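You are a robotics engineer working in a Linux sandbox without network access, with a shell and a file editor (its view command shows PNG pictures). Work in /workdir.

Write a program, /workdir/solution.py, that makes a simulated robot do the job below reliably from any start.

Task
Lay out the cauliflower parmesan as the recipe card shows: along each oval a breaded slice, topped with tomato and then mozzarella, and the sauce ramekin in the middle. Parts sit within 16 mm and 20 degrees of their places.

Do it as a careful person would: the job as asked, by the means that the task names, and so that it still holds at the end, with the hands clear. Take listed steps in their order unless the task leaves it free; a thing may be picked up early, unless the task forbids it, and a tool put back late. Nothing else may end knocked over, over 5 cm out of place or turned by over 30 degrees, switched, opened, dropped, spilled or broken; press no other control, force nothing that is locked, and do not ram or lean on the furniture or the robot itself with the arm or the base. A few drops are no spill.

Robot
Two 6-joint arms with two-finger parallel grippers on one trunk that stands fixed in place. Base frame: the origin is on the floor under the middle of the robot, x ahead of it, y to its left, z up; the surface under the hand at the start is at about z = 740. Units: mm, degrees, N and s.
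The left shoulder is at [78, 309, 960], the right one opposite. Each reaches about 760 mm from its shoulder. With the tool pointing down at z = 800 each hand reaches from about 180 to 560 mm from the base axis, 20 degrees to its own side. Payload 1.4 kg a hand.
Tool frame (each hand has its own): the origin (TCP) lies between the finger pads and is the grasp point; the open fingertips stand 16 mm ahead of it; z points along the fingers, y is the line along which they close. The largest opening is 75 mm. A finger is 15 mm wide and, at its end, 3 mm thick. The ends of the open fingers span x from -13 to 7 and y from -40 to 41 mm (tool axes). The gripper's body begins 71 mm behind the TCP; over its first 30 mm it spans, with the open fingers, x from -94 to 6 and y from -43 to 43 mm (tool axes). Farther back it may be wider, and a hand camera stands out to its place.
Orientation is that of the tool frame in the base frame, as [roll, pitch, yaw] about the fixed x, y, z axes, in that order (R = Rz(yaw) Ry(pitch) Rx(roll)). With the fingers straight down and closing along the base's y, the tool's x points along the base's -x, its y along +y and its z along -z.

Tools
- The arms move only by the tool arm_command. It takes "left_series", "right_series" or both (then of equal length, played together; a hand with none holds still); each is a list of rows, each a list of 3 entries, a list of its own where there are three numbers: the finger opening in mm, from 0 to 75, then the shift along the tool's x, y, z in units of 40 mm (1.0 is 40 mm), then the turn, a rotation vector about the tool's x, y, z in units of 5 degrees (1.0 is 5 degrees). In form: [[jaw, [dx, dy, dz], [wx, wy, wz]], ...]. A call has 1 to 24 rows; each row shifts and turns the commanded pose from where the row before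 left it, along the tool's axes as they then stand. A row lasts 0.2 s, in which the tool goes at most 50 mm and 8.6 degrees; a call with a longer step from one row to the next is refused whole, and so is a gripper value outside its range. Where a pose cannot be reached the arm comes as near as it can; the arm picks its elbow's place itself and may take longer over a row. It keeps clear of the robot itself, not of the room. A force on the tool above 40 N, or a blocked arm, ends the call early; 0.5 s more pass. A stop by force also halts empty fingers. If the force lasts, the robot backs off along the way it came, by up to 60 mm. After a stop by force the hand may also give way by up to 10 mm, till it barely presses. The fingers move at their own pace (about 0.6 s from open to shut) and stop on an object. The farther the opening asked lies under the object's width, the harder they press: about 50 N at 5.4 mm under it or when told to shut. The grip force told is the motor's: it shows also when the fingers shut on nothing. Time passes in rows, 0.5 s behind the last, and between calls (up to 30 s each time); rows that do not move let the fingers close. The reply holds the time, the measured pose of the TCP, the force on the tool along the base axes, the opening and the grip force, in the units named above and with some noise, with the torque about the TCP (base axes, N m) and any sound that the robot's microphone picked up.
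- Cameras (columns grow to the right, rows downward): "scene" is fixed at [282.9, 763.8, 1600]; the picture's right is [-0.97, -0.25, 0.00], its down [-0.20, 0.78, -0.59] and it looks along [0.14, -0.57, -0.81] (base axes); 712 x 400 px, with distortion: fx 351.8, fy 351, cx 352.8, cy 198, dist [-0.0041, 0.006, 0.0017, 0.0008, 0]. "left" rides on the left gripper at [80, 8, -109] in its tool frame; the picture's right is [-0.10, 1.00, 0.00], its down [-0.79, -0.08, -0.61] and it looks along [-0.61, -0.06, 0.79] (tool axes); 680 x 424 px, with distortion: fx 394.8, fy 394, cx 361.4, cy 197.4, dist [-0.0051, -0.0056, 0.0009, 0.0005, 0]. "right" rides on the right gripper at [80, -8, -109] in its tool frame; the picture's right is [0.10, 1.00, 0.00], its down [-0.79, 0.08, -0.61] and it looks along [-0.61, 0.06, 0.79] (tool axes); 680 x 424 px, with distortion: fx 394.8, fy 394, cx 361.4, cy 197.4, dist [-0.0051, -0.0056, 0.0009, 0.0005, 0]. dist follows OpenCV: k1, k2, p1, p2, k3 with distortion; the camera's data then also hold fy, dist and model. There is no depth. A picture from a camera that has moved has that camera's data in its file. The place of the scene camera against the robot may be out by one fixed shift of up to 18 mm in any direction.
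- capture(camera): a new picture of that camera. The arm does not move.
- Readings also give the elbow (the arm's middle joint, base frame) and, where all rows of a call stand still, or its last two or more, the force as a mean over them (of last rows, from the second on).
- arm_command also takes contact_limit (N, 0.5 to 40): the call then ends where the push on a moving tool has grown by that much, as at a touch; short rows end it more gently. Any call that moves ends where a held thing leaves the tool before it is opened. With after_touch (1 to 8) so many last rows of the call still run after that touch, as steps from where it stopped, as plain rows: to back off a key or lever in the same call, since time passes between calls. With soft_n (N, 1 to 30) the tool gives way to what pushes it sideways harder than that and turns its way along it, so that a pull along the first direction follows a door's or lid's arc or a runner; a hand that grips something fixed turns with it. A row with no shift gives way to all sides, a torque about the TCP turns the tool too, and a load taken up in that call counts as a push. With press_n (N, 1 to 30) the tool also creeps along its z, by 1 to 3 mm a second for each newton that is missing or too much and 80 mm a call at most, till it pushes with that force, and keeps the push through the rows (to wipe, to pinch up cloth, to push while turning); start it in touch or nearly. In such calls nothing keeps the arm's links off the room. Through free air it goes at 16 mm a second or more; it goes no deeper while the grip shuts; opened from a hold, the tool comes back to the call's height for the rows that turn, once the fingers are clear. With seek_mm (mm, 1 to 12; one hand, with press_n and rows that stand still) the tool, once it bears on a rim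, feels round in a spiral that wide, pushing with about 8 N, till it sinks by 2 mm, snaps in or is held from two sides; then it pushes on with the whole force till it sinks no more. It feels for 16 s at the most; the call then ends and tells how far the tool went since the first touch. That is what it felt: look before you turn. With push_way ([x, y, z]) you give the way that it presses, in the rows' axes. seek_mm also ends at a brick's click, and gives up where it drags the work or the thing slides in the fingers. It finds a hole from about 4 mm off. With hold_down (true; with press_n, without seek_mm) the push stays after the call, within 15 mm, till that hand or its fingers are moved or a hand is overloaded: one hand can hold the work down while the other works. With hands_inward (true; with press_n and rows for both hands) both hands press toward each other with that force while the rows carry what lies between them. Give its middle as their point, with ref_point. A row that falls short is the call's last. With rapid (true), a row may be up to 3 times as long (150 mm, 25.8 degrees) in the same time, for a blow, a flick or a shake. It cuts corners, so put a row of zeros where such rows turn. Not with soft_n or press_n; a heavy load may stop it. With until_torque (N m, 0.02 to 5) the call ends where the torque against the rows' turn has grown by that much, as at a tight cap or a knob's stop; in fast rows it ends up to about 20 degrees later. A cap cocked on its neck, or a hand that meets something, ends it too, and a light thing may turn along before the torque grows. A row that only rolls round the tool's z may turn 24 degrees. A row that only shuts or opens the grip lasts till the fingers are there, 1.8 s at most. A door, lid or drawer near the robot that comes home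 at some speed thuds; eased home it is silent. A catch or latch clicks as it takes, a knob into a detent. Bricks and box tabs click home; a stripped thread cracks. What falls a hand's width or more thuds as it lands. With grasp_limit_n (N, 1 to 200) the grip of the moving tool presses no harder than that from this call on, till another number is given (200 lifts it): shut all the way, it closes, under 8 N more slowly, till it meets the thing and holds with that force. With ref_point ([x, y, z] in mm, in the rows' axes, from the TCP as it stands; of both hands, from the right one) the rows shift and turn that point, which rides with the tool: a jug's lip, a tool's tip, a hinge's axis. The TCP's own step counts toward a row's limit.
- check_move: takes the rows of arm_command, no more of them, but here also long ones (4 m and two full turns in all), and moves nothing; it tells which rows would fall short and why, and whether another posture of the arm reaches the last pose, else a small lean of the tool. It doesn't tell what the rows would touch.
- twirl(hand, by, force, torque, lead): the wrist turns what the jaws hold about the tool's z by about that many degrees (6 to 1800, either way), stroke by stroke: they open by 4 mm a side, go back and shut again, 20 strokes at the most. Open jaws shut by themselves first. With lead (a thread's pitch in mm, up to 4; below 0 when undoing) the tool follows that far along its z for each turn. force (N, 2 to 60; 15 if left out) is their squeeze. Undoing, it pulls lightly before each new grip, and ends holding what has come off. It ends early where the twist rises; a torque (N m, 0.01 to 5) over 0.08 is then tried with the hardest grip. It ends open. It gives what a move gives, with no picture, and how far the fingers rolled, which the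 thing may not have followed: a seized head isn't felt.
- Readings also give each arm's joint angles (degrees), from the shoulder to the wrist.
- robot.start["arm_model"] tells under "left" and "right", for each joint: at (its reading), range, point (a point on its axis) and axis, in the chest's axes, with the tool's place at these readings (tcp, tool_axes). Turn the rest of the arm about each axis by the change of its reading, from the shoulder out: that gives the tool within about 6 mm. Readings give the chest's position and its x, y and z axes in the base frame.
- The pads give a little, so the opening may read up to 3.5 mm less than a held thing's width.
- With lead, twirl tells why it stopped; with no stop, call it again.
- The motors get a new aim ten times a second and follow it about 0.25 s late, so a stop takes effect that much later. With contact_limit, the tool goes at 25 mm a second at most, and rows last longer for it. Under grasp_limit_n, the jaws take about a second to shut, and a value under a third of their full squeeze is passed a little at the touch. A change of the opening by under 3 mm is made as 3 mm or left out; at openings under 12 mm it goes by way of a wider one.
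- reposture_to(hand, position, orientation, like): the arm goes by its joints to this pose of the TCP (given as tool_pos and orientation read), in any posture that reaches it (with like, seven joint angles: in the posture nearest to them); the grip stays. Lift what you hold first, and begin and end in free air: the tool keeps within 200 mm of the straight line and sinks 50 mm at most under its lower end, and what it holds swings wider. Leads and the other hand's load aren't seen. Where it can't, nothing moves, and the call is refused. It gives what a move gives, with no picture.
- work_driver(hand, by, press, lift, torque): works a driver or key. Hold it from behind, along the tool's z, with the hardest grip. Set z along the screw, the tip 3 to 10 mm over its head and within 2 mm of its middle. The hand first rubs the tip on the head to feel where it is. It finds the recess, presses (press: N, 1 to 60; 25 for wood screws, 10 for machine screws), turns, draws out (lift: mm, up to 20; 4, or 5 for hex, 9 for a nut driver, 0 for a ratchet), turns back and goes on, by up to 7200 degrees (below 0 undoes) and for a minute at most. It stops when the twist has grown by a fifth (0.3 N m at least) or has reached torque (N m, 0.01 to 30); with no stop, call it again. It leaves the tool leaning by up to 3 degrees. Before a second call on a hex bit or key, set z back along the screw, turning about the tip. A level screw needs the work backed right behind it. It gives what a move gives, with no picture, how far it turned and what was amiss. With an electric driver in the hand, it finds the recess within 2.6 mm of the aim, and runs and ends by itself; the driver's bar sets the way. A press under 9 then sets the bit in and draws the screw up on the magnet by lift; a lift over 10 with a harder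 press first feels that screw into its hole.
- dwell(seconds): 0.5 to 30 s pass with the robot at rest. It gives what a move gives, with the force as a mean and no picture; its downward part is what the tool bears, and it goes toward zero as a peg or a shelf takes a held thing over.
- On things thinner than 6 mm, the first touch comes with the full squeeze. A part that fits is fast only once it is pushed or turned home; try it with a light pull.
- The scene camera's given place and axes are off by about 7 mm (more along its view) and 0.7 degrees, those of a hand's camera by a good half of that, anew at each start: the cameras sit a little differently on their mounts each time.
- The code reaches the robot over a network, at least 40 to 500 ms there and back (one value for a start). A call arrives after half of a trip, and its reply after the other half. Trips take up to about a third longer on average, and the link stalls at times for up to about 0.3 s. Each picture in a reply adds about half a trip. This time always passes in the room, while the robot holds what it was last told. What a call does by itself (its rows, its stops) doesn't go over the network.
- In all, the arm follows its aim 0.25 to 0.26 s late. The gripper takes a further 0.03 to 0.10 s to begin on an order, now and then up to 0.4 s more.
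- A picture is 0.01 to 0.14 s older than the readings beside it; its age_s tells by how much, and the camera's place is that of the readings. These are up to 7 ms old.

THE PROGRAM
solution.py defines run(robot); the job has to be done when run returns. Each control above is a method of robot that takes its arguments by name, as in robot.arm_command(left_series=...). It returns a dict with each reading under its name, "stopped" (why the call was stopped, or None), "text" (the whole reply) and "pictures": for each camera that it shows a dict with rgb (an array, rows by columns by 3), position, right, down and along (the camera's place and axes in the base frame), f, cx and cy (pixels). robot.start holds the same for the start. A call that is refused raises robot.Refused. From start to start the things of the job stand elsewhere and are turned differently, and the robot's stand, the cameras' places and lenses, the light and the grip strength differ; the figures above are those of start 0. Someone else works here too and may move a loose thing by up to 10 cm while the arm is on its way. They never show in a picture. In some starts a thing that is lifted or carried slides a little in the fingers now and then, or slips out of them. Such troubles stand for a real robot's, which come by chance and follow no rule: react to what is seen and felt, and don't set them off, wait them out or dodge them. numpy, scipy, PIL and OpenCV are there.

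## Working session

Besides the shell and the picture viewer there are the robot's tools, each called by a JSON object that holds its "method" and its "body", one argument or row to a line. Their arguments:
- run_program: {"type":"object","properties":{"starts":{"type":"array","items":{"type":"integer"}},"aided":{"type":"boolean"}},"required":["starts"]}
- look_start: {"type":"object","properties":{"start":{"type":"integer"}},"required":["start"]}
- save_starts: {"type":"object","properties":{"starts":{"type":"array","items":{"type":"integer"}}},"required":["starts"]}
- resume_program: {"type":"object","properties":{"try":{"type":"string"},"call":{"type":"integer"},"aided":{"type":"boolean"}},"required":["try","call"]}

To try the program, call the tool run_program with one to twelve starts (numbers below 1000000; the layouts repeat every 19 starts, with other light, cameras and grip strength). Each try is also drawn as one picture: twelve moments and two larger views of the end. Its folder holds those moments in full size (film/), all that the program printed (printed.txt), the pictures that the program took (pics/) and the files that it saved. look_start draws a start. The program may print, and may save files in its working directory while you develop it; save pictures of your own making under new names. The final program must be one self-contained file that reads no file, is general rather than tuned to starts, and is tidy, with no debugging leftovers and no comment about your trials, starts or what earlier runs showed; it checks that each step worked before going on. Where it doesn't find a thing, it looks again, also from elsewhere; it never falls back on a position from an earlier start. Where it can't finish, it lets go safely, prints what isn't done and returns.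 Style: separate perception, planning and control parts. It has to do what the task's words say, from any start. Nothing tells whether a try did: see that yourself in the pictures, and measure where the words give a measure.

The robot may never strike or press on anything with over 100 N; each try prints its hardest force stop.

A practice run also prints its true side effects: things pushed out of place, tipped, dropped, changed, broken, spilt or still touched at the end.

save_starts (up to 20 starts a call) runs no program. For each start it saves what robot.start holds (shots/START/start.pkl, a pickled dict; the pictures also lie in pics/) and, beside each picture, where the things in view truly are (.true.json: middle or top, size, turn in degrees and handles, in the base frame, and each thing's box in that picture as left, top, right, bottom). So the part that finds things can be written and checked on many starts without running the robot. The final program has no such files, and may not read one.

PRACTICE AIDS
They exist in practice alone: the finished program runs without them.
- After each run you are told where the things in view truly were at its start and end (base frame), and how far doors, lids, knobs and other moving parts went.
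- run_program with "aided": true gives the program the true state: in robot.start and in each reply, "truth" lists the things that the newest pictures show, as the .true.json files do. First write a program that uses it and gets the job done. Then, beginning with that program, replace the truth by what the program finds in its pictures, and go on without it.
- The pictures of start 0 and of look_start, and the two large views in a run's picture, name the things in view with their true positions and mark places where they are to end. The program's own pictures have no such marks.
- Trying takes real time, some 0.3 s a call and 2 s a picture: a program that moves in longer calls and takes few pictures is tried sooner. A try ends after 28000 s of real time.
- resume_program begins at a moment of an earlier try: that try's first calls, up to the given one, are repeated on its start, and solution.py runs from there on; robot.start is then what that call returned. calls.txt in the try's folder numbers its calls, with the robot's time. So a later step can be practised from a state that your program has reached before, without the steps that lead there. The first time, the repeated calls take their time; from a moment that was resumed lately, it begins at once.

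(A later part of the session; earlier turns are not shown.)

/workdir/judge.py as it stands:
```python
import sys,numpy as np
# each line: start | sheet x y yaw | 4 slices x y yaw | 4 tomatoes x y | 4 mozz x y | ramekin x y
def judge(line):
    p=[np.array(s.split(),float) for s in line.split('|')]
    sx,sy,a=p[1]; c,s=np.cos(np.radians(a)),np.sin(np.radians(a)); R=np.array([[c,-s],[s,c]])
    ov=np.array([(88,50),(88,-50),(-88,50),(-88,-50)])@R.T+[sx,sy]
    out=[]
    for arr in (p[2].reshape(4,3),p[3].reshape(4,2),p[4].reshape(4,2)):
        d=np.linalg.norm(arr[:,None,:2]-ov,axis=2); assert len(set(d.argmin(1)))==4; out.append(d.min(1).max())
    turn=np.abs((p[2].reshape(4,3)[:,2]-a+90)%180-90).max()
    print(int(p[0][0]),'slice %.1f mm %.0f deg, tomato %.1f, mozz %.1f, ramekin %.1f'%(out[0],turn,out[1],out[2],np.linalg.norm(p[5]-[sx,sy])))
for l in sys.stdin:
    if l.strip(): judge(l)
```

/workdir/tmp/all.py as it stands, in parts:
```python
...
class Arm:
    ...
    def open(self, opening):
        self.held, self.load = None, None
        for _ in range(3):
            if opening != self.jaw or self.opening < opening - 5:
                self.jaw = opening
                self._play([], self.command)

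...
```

{"method": "run_program", "body": {
  "starts": [79,80,81,82,83,84,85]
}}

```text
start 79: the program ran to its end; ended at 1166 s after 510 calls; force stops 0; side effects: none; picture: runs/032_start79/film.png
truly, at the start (base frame, mm): lined baking sheet middle [436.0, 87.0, 747.0], turned -96.0 degrees; breaded cauliflower slice middle [366.0, 479.0, 753.0], turned -93.0 degrees; tomato slice middle [340.0, -264.0, 749.0], turned -89.0 degrees; vegan mozzarella slice middle [339.0, -191.0, 749.0], turned -89.0 degrees; breaded cauliflower slice middle [351.0, 362.0, 753.0], turned 80.0 degrees; tomato slice middle [439.0, -189.0, 749.0], turned -39.0 degrees; vegan mozzarella slice middle [341.0, -337.0, 749.0], turned -89.0 degrees; breaded cauliflower slice middle [466.0, 466.0, 753.0], turned 87.0 degrees; tomato slice middle [441.0, -335.0, 749.0], turned 11.0 degrees; vegan mozzarella slice middle [440.0, -262.0, 749.0], turned -89.0 degrees; breaded cauliflower slice middle [450.0, 349.0, 753.0], turned -100.0 degrees; tomato slice middle [540.0, -261.0, 749.0], turned 61.0 degrees; vegan mozzarella slice middle [541.0, -334.0, 749.0], turned -89.0 degrees; sauce ramekin middle [554.0, 335.0, 762.0], turned -97.0 degrees; topping tray middle [440.0, -262.0, 747.0], turned -89.0 degrees; cauliflower tray middle [463.0, 407.0, 747.0], turned -97.0 degrees
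truly, at the end (base frame, mm): lined baking sheet middle [436.0, 87.0, 747.0], turned -96.0 degrees; breaded cauliflower slice middle [396.0, 178.0, 753.0], turned -97.0 degrees; tomato slice middle [399.0, 178.0, 767.0], turned -75.0 degrees; vegan mozzarella slice middle [498.0, 169.0, 778.0], turned -47.0 degrees; breaded cauliflower slice middle [476.0, -7.0, 753.0], turned -98.0 degrees; tomato slice middle [496.0, 169.0, 767.0], turned 14.0 degrees; vegan mozzarella slice middle [378.0, 6.0, 778.0], turned -86.0 degrees; breaded cauliflower slice middle [496.0, 165.0, 753.0], turned -94.0 degrees; tomato slice middle [380.0, 6.0, 767.0], turned 4.0 degrees; vegan mozzarella slice middle [398.0, 180.0, 778.0], turned -36.0 degrees; breaded cauliflower slice middle [379.0, 5.0, 753.0], turned -98.0 degrees; tomato slice middle [478.0, -5.0, 767.0], turned 93.0 degrees; vegan mozzarella slice middle [480.0, -3.0, 778.0], turned -96.0 degrees; sauce ramekin middle [436.0, 86.0, 762.0], turned 163.0 degrees; topping tray middle [440.0, -262.0, 747.0], turned -89.0 degrees; cauliflower tray middle [463.0, 407.0, 747.0], turned -97.0 degrees
Looking again: a sauce ramekin slipped out.
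All parts are in place.

start 80: the program ran to its end; ended at 1203 s after 535 calls; force stops 0; side effects: none; picture: runs/032_start80/film.png
truly, at the start (base frame, mm): lined baking sheet middle [483.0, 92.0, 747.0], turned -79.0 degrees; breaded cauliflower slice middle [382.0, 486.0, 753.0], turned -87.0 degrees; tomato slice middle [335.0, -249.0, 749.0], turned -92.0 degrees; vegan mozzarella slice middle [338.0, -176.0, 749.0], turned -92.0 degrees; breaded cauliflower slice middle [380.0, 368.0, 753.0], turned 86.0 degrees; tomato slice middle [438.0, -180.0, 749.0], turned -42.0 degrees; vegan mozzarella slice middle [332.0, -321.0, 749.0], turned -92.0 degrees; breaded cauliflower slice middle [482.0, 484.0, 753.0], turned 93.0 degrees; tomato slice middle [432.0, -326.0, 749.0], turned 8.0 degrees; vegan mozzarella slice middle [435.0, -253.0, 749.0], turned -92.0 degrees; breaded cauliflower slice middle [480.0, 366.0, 753.0], turned -94.0 degrees; tomato slice middle [535.0, -257.0, 749.0], turned 58.0 degrees; vegan mozzarella slice middle [532.0, -330.0, 749.0], turned -92.0 degrees; sauce ramekin middle [585.0, 363.0, 762.0], turned -91.0 degrees; topping tray middle [435.0, -253.0, 747.0], turned -92.0 degrees; cauliflower tray middle [486.0, 425.0, 747.0], turned -91.0 degrees
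truly, at the end (base frame, mm): lined baking sheet middle [483.0, 92.0, 747.0], turned -79.0 degrees; breaded cauliflower slice middle [416.0, 166.0, 753.0], turned -81.0 degrees; tomato slice middle [415.0, 165.0, 767.0], turned -104.0 degrees; vegan mozzarella slice middle [520.0, 188.0, 778.0], turned -44.0 degrees; breaded cauliflower slice middle [547.0, 13.0, 753.0], turned -81.0 degrees; tomato slice middle [516.0, 188.0, 767.0], turned -4.0 degrees; vegan mozzarella slice middle [456.0, 0.0, 778.0], turned -94.0 degrees; breaded cauliflower slice middle [516.0, 189.0, 753.0], turned -82.0 degrees; tomato slice middle [451.0, -1.0, 767.0], turned -3.0 degrees; vegan mozzarella slice middle [414.0, 165.0, 778.0], turned -44.0 degrees; breaded cauliflower slice middle [451.0, -6.0, 753.0], turned -80.0 degrees; tomato slice middle [548.0, 14.0, 767.0], turned 87.0 degrees; vegan mozzarella slice middle [545.0, 14.0, 778.0], turned -103.0 degrees; sauce ramekin middle [479.0, 95.0, 762.0], turned -121.0 degrees; topping tray middle [439.0, -253.0, 747.0], turned -92.0 degrees; cauliflower tray middle [486.0, 425.0, 747.0], turned -91.0 degrees
All parts are in place.

start 81: the program ran to its end; ended at 1254 s after 481 calls; force stops 0; side effects: none; picture: runs/032_start81/film.png
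truly, at the start (base frame, mm): lined baking sheet middle [391.0, 205.0, 747.0], turned 172.0 degrees; breaded cauliflower slice middle [323.0, 547.0, 753.0], turned -84.0 degrees; tomato slice middle [304.0, -112.0, 749.0], turned -93.0 degrees; vegan mozzarella slice middle [308.0, -39.0, 749.0], turned -93.0 degrees; breaded cauliflower slice middle [327.0, 430.0, 753.0], turned 89.0 degrees; tomato slice middle [408.0, -44.0, 749.0], turned -43.0 degrees; vegan mozzarella slice middle [300.0, -184.0, 749.0], turned -93.0 degrees; breaded cauliflower slice middle [424.0, 550.0, 753.0], turned 96.0 degrees; tomato slice middle [400.0, -190.0, 749.0], turned 7.0 degrees; vegan mozzarella slice middle [404.0, -117.0, 749.0], turned -93.0 degrees; breaded cauliflower slice middle [427.0, 432.0, 753.0], turned -91.0 degrees; tomato slice middle [503.0, -123.0, 749.0], turned 57.0 degrees; vegan mozzarella slice middle [499.0, -196.0, 749.0], turned -93.0 degrees; sauce ramekin middle [532.0, 434.0, 762.0], turned -88.0 degrees; cauliflower tray middle [430.0, 491.0, 747.0], turned -88.0 degrees; unbreaded cauliflower slice middle [528.0, 546.0, 752.0], turned -80.0 degrees
truly, at the end (base frame, mm): lined baking sheet middle [391.0, 205.0, 747.0], turned 172.0 degrees; breaded cauliflower slice middle [473.0, 142.0, 753.0], turned -8.0 degrees; tomato slice middle [312.0, 268.0, 767.0], turned -41.0 degrees; vegan mozzarella slice middle [312.0, 268.0, 778.0], turned -51.0 degrees; breaded cauliflower slice middle [313.0, 266.0, 753.0], turned -8.0 degrees; tomato slice middle [487.0, 242.0, 767.0], turned 9.0 degrees; vegan mozzarella slice middle [472.0, 144.0, 778.0], turned -52.0 degrees; breaded cauliflower slice middle [486.0, 241.0, 753.0], turned -8.0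 degrees; tomato slice middle [299.0, 170.0, 767.0], turned 19.0 degrees; vegan mozzarella slice middle [488.0, 242.0, 778.0], turned -51.0 degrees; breaded cauliflower slice middle [300.0, 169.0, 753.0], turned -10.0 degrees; tomato slice middle [469.0, 142.0, 767.0], turned 87.0 degrees; vegan mozzarella slice middle [296.0, 169.0, 778.0], turned -71.0 degrees; sauce ramekin middle [391.0, 206.0, 762.0], turned -129.0 degrees; cauliflower tray middle [430.0, 491.0, 747.0], turned -88.0 degrees; unbreaded cauliflower slice middle [528.0, 546.0, 752.0], turned -80.0 degrees
Looking again: a breaded slice is not where it was.
All parts are in place.

start 82: the program ran to its end; ended at 1270 s after 547 calls; force stops 0; side effects: none; picture: runs/032_start82/film.png
truly, at the start (base frame, mm): lined baking sheet middle [489.0, 193.0, 747.0], turned -165.0 degrees; breaded cauliflower slice middle [395.0, 592.0, 753.0], turned -86.0 degrees; tomato slice middle [393.0, -100.0, 749.0], turned -94.0 degrees; vegan mozzarella slice middle [398.0, -27.0, 749.0], turned -94.0 degrees; breaded cauliflower slice middle [396.0, 474.0, 753.0], turned 87.0 degrees; tomato slice middle [498.0, -34.0, 749.0], turned -44.0 degrees; vegan mozzarella slice middle [388.0, -173.0, 749.0], turned -94.0 degrees; breaded cauliflower slice middle [495.0, 593.0, 753.0], turned 94.0 degrees; tomato slice middle [488.0, -180.0, 749.0], turned 6.0 degrees; vegan mozzarella slice middle [493.0, -107.0, 749.0], turned -94.0 degrees; breaded cauliflower slice middle [496.0, 475.0, 753.0], turned -93.0 degrees; tomato slice middle [593.0, -114.0, 749.0], turned 56.0 degrees; vegan mozzarella slice middle [588.0, -187.0, 749.0], turned -94.0 degrees; sauce ramekin middle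 [601.0, 475.0, 762.0], turned -90.0 degrees; cauliflower tray middle [500.0, 534.0, 747.0], turned -90.0 degrees; topping tray middle [493.0, -107.0, 747.0], turned -94.0 degrees
truly, at the end (base frame, mm): lined baking sheet middle [489.0, 193.0, 747.0], turned -165.0 degrees; breaded cauliflower slice middle [591.0, 166.0, 753.0], turned 14.0 degrees; tomato slice middle [564.0, 262.0, 767.0], turned -50.0 degrees; vegan mozzarella slice middle [396.0, 221.0, 778.0], turned -61.0 degrees; breaded cauliflower slice middle [394.0, 220.0, 753.0], turned 13.0 degrees; tomato slice middle [589.0, 166.0, 767.0], turned -1.0 degrees; vegan mozzarella slice middle [593.0, 165.0, 778.0], turned -51.0 degrees; breaded cauliflower slice middle [563.0, 260.0, 753.0], turned 18.0 degrees; tomato slice middle [417.0, 123.0, 767.0], turned 50.0 degrees; vegan mozzarella slice middle [564.0, 263.0, 778.0], turned -61.0 degrees; breaded cauliflower slice middle [419.0, 122.0, 753.0], turned 13.0 degrees; tomato slice middle [394.0, 226.0, 767.0], turned 79.0 degrees; vegan mozzarella slice middle [420.0, 127.0, 778.0], turned -71.0 degrees; sauce ramekin middle [492.0, 191.0, 762.0], turned -129.0 degrees; cauliflower tray middle [500.0, 534.0, 747.0], turned -90.0 degrees
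Looking again: a breaded slice does not lie between the fingers.
Looking again: a tomato slice slipped out.
All parts are in place.

start 83: the program ran to its end; ended at 1522 s after 617 calls; force stops 0; side effects: none; picture: runs/032_start83/film.png
truly, at the start (base frame, mm): lined baking sheet middle [500.0, 233.0, 747.0], turned -1.0 degrees; breaded cauliflower slice middle [380.0, 647.0, 753.0], turned -84.0 degrees; tomato slice middle [389.0, -91.0, 749.0], turned -88.0 degrees; vegan mozzarella slice middle [386.0, -18.0, 749.0], turned -88.0 degrees; breaded cauliflower slice middle [385.0, 529.0, 753.0], turned 89.0 degrees; tomato slice middle [486.0, -14.0, 749.0], turned -38.0 degrees; vegan mozzarella slice middle [392.0, -164.0, 749.0], turned -88.0 degrees; breaded cauliflower slice middle [481.0, 651.0, 753.0], turned 96.0 degrees; tomato slice middle [491.0, -160.0, 749.0], turned 12.0 degrees; vegan mozzarella slice middle [489.0, -87.0, 749.0], turned -88.0 degrees; breaded cauliflower slice middle [485.0, 533.0, 753.0], turned -91.0 degrees; tomato slice middle [589.0, -83.0, 749.0], turned 62.0 degrees; vegan mozzarella slice middle [591.0, -156.0, 749.0], turned -88.0 degrees; sauce ramekin middle [590.0, 536.0, 762.0], turned -88.0 degrees; topping tray middle [489.0, -87.0, 747.0], turned -88.0 degrees; cauliflower tray middle [488.0, 592.0, 747.0], turned -88.0 degrees
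truly, at the end (base frame, mm): lined baking sheet middle [500.0, 233.0, 747.0], turned -1.0 degrees; breaded cauliflower slice middle [418.0, 283.0, 753.0], turned -5.0 degrees; tomato slice middle [413.0, 285.0, 767.0], turned -38.0 degrees; vegan mozzarella slice middle [413.0, 286.0, 778.0], turned -38.0 degrees; breaded cauliflower slice middle [416.0, 183.0, 753.0], turned -2.0 degrees; tomato slice middle [589.0, 277.0, 767.0], turned 11.0 degrees; vegan mozzarella slice middle [586.0, 184.0, 778.0], turned -77.0 degrees; breaded cauliflower slice middle [590.0, 278.0, 753.0], turned -2.0 degrees; tomato slice middle [588.0, 182.0, 767.0], turned 52.0 degrees; vegan mozzarella slice middle [583.0, 280.0, 778.0], turned -48.0 degrees; breaded cauliflower slice middle [588.0, 179.0, 753.0], turned -3.0 degrees; tomato slice middle [411.0, 185.0, 767.0], turned 92.0 degrees; vegan mozzarella slice middle [415.0, 191.0, 778.0], turned -57.0 degrees; sauce ramekin middle [497.0, 233.0, 762.0], turned -128.0 degrees; cauliflower tray middle [487.0, 592.0, 747.0], turned -88.0 degrees; unbreaded cauliflower slice middle [585.0, 648.0, 752.0], turned -80.0 degrees
Looking again: a mozzarella slice does not lie between the fingers.
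Looking again: a mozzarella slice does not lie between the fingers.
Looking again: the fingers do not get down beside a mozzarella slice.
All parts are in place.

start 84: the program ran to its end; ended at 998 s after 450 calls; force stops 0; side effects: none; picture: runs/032_start84/film.png
truly, at the start (base frame, mm): lined baking sheet middle [489.0, 265.0, 747.0], turned -91.0 degrees; breaded cauliflower slice middle [376.0, 619.0, 753.0], turned -87.0 degrees; tomato slice middle [396.0, -42.0, 749.0], turned -93.0 degrees; vegan mozzarella slice middle [399.0, 31.0, 749.0], turned -93.0 degrees; breaded cauliflower slice middle [375.0, 501.0, 753.0], turned 86.0 degrees; tomato slice middle [499.0, 26.0, 749.0], turned -43.0 degrees; vegan mozzarella slice middle [392.0, -115.0, 749.0], turned -93.0 degrees; breaded cauliflower slice middle [476.0, 618.0, 753.0], turned 93.0 degrees; tomato slice middle [492.0, -120.0, 749.0], turned 7.0 degrees; vegan mozzarella slice middle [495.0, -47.0, 749.0], turned -93.0 degrees; breaded cauliflower slice middle [474.0, 500.0, 753.0], turned -94.0 degrees; tomato slice middle [595.0, -52.0, 749.0], turned 57.0 degrees; vegan mozzarella slice middle [592.0, -125.0, 749.0], turned -93.0 degrees; sauce ramekin middle [580.0, 498.0, 762.0], turned -91.0 degrees; cauliflower tray middle [480.0, 559.0, 747.0], turned -91.0 degrees; unbreaded cauliflower slice middle [580.0, 610.0, 752.0], turned -83.0 degrees
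truly, at the end (base frame, mm): lined baking sheet middle [489.0, 264.0, 747.0], turned -91.0 degrees; breaded cauliflower slice middle [441.0, 353.0, 753.0], turned -96.0 degrees; tomato slice middle [443.0, 354.0, 767.0], turned -36.0 degrees; vegan mozzarella slice middle [443.0, 355.0, 778.0], turned -35.0 degrees; breaded cauliflower slice middle [435.0, 177.0, 753.0], turned -93.0 degrees; tomato slice middle [538.0, 351.0, 767.0], turned 15.0 degrees; vegan mozzarella slice middle [540.0, 175.0, 778.0], turned -45.0 degrees; breaded cauliflower slice middle [543.0, 348.0, 753.0], turned -96.0 degrees; tomato slice middle [538.0, 175.0, 767.0], turned 55.0 degrees; vegan mozzarella slice middle [543.0, 352.0, 778.0], turned -47.0 degrees; breaded cauliflower slice middle [538.0, 177.0, 753.0], turned -93.0 degrees; tomato slice middle [439.0, 180.0, 767.0], turned 85.0 degrees; vegan mozzarella slice middle [439.0, 180.0, 778.0], turned -75.0 degrees; sauce ramekin middle [493.0, 263.0, 762.0], turned -121.0 degrees; cauliflower tray middle [480.0, 559.0, 747.0], turned -91.0 degrees
All parts are in place.

start 85: the program ran to its end; ended at 1267 s after 496 calls; force stops 0; side effects: none; picture: runs/032_start85/film.png
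truly, at the start (base frame, mm): lined baking sheet middle [453.0, 140.0, 747.0], turned -7.0 degrees; breaded cauliflower slice middle [346.0, 533.0, 753.0], turned -92.0 degrees; tomato slice middle [337.0, -153.0, 749.0], turned -89.0 degrees; vegan mozzarella slice middle [336.0, -80.0, 749.0], turned -89.0 degrees; breaded cauliflower slice middle [333.0, 416.0, 753.0], turned 81.0 degrees; tomato slice middle [436.0, -78.0, 749.0], turned -39.0 degrees; vegan mozzarella slice middle [338.0, -226.0, 749.0], turned -89.0 degrees; breaded cauliflower slice middle [445.0, 522.0, 753.0], turned 88.0 degrees; tomato slice middle [438.0, -224.0, 749.0], turned 11.0 degrees; vegan mozzarella slice middle [437.0, -151.0, 749.0], turned -89.0 degrees; breaded cauliflower slice middle [432.0, 405.0, 753.0], turned -99.0 degrees; tomato slice middle [537.0, -149.0, 749.0], turned 61.0 degrees; vegan mozzarella slice middle [538.0, -222.0, 749.0], turned -89.0 degrees; sauce ramekin middle [536.0, 392.0, 762.0], turned -96.0 degrees; cauliflower tray middle [443.0, 463.0, 747.0], turned -96.0 degrees; topping tray middle [437.0, -151.0, 747.0], turned -89.0 degrees
truly, at the end (base frame, mm): lined baking sheet middle [453.0, 140.0, 747.0], turned -7.0 degrees; breaded cauliflower slice middle [540.0, 77.0, 753.0], turned -8.0 degrees; tomato slice middle [536.0, 78.0, 767.0], turned -58.0 degrees; vegan mozzarella slice middle [547.0, 179.0, 778.0], turned -50.0 degrees; breaded cauliflower slice middle [361.0, 97.0, 753.0], turned -9.0 degrees; tomato slice middle [546.0, 179.0, 767.0], turned -7.0 degrees; vegan mozzarella slice middle [358.0, 101.0, 778.0], turned -98.0 degrees; breaded cauliflower slice middle [546.0, 177.0, 753.0], turned -9.0 degrees; tomato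 slice middle [361.0, 101.0, 767.0], turned 12.0 degrees; vegan mozzarella slice middle [371.0, 199.0, 778.0], turned -47.0 degrees; breaded cauliflower slice middle [372.0, 198.0, 753.0], turned -7.0 degrees; tomato slice middle [370.0, 200.0, 767.0], turned 102.0 degrees; vegan mozzarella slice middle [534.0, 80.0, 778.0], turned -87.0 degrees; sauce ramekin middle [455.0, 138.0, 762.0], turned -127.0 degrees; cauliflower tray middle [443.0, 463.0, 747.0], turned -96.0 degrees; topping tray middle [437.0, -151.0, 747.0], turned -89.0 degrees
Looking again: a mozzarella slice does not lie between the fingers.
All parts are in place.
```

```bash
cd /workdir && python judge.py <<'EOF'
79|436 87 -96|396 178 -97 476 -7 -98 496 165 -94 379 5 -98|399 178 496 169 380 6 478 -5|498 169 378 6 398 180 480 -3|436 86
80|483 92 -79|416 166 -81 547 13 -81 516 189 -82 451 -6 -80|415 165 516 188 451 -1 548 14|520 188 456 0 414 165 545 14|479 95
81|391 205 172|473 142 -8 313 266 -8 486 241 -8 300 169 -10|312 268 487 242 299 170 469 142|312 268 472 144 488 242 296 169|391 206
82|489 193 -165|591 166 14 394 220 13 563 260 18 419 122 13|564 262 589 166 417 123 394 226|396 221 593 165 564 263 420 127|492 191
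83|500 233 -1|418 283 -5 416 183 -2 590 278 -2 588 179 -3|413 285 589 277 588 182 411 185|413 286 586 184 583 280 415 191|497 233
84|489 264 -91|441 353 -96 435 177 -93 543 348 -96 538 177 -93|443 354 538 351 538 175 439 180|443 355 540 175 543 352 439 180|493 263
85|453 140 -7|540 77 -8 361 97 -9 546 177 -9 372 198 -7|536 78 546 179 361 101 370 200|547 179 358 101 371 199 534 80|455 138
EOF
cmp solution.py runs/032_start79/solution.py && echo same; grep -n -E "open\(|truth|pickle|import os|import json|savez|imwrite" solution.py
ls runs/032_start79/pics/*.png | tail -24 | xargs -n1 basename | tr '\n' ' '
```

```text
79 slice 4.4 mm 2 deg, tomato 3.9, mozz 4.4, ramekin 1.0
80 slice 3.1 mm 3 deg, tomato 4.4, mozz 6.6, ramekin 5.0
81 slice 3.4 mm 2 deg, tomato 3.1, mozz 2.9, ramekin 1.0
82 slice 4.5 mm 3 deg, tomato 8.0, mozz 6.5, ramekin 3.6
83 slice 5.3 mm 4 deg, tomato 4.5, mozz 7.5, ramekin 3.0
84 slice 4.0 mm 5 deg, tomato 3.5, mozz 3.5, ramekin 4.1
85 slice 6.3 mm 2 deg, tomato 2.4, mozz 1.6, ramekin 2.8
same
1559:    def open(self, opening):
1921:        arm.open(transfer.opening)
1942:        arm.open(self.transfer.opening)
1951:                arm.open(self.transfer.opening)
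461_right.png 471_right.png 474_right.png 479_left.png 483_left.png 489_left.png 498_left.png 500_left.png 503_left.png 512_left.png 514_left.png 518_left.png 520_left.png 523_left.png 526_left.png 531_left.png 541_left.png 544_left.png 547_left.png 551_left.png 553_left.png 559_right.png 562_right.png 564_right.png 
```

View /workdir/runs/032_start79/film.png

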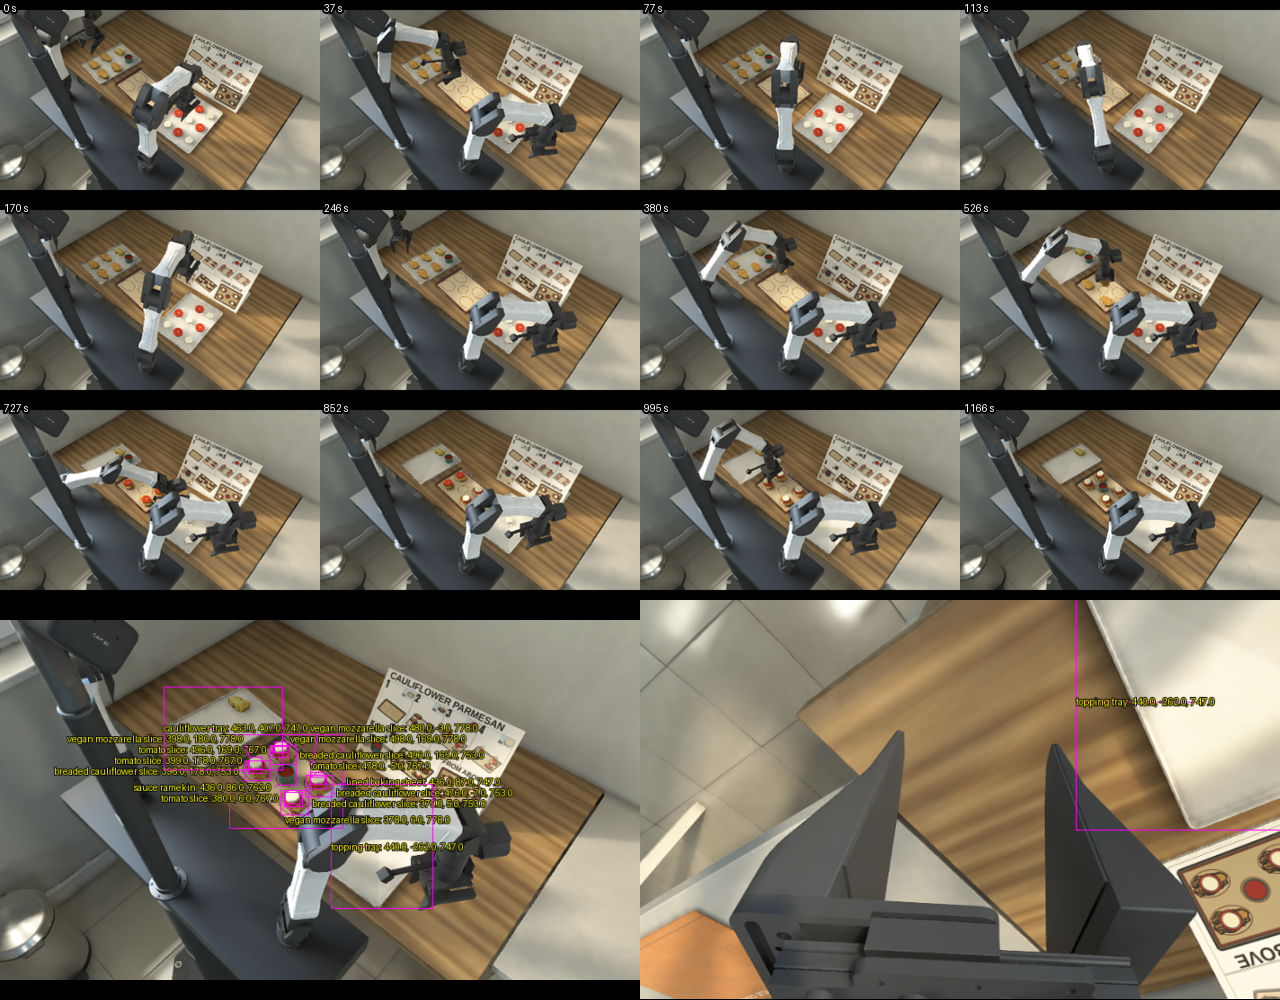

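```bash
cd /workdir && python - <<'EOF'
from PIL import Image
fs=['479_left','483_left','489_left','498_left','500_left','520_left','531_left','541_left','544_left']
im=Image.new('RGB',(453*3,283*3))
for i,f in enumerate(fs): im.paste(Image.open(f'runs/032_start79/pics/{f}.png').convert('RGB').resize((453,283)),(453*(i%3),283*(i//3)))
im.save('slip79.png')
EOF
```

```text
(no output)
```

View /workdir/slip79.png

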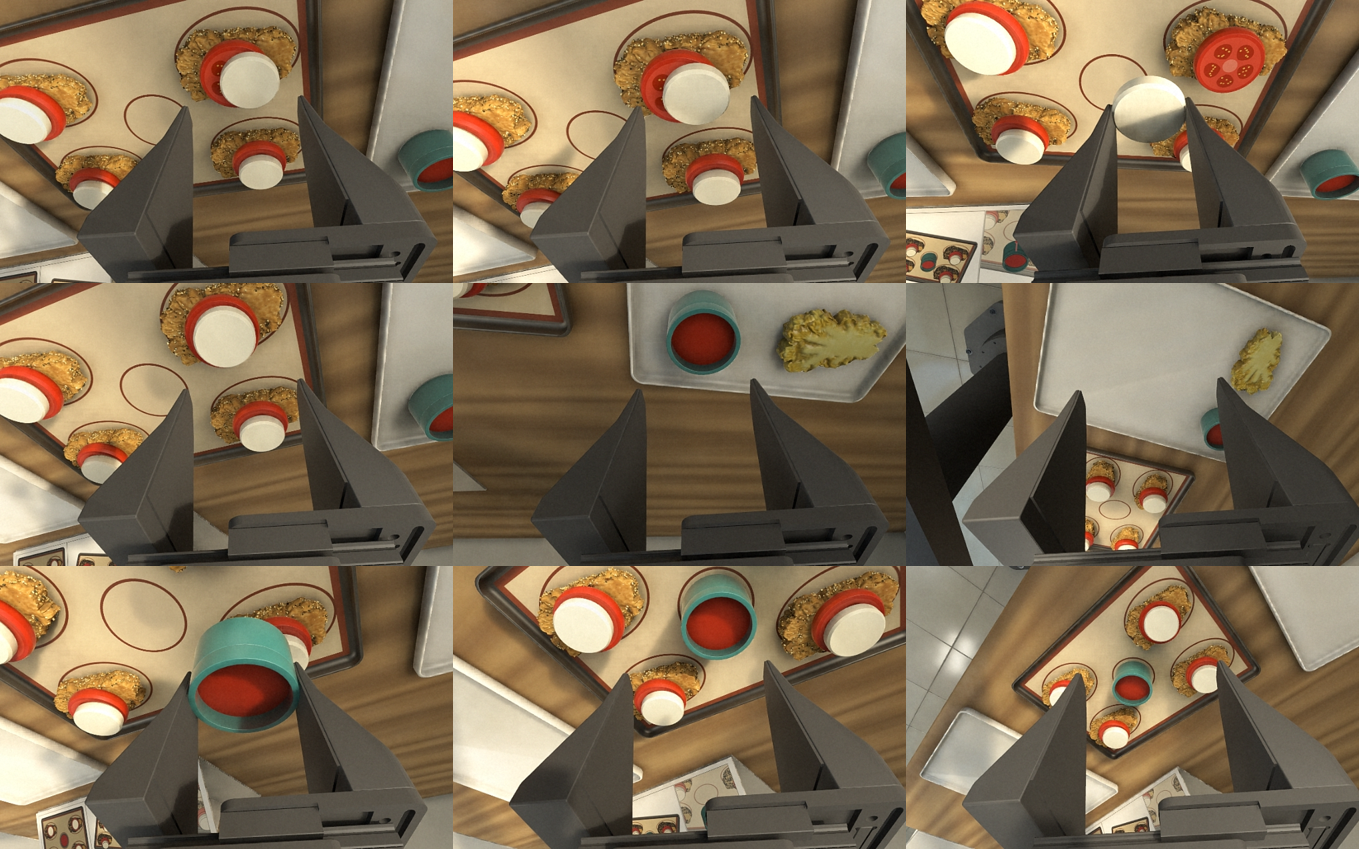

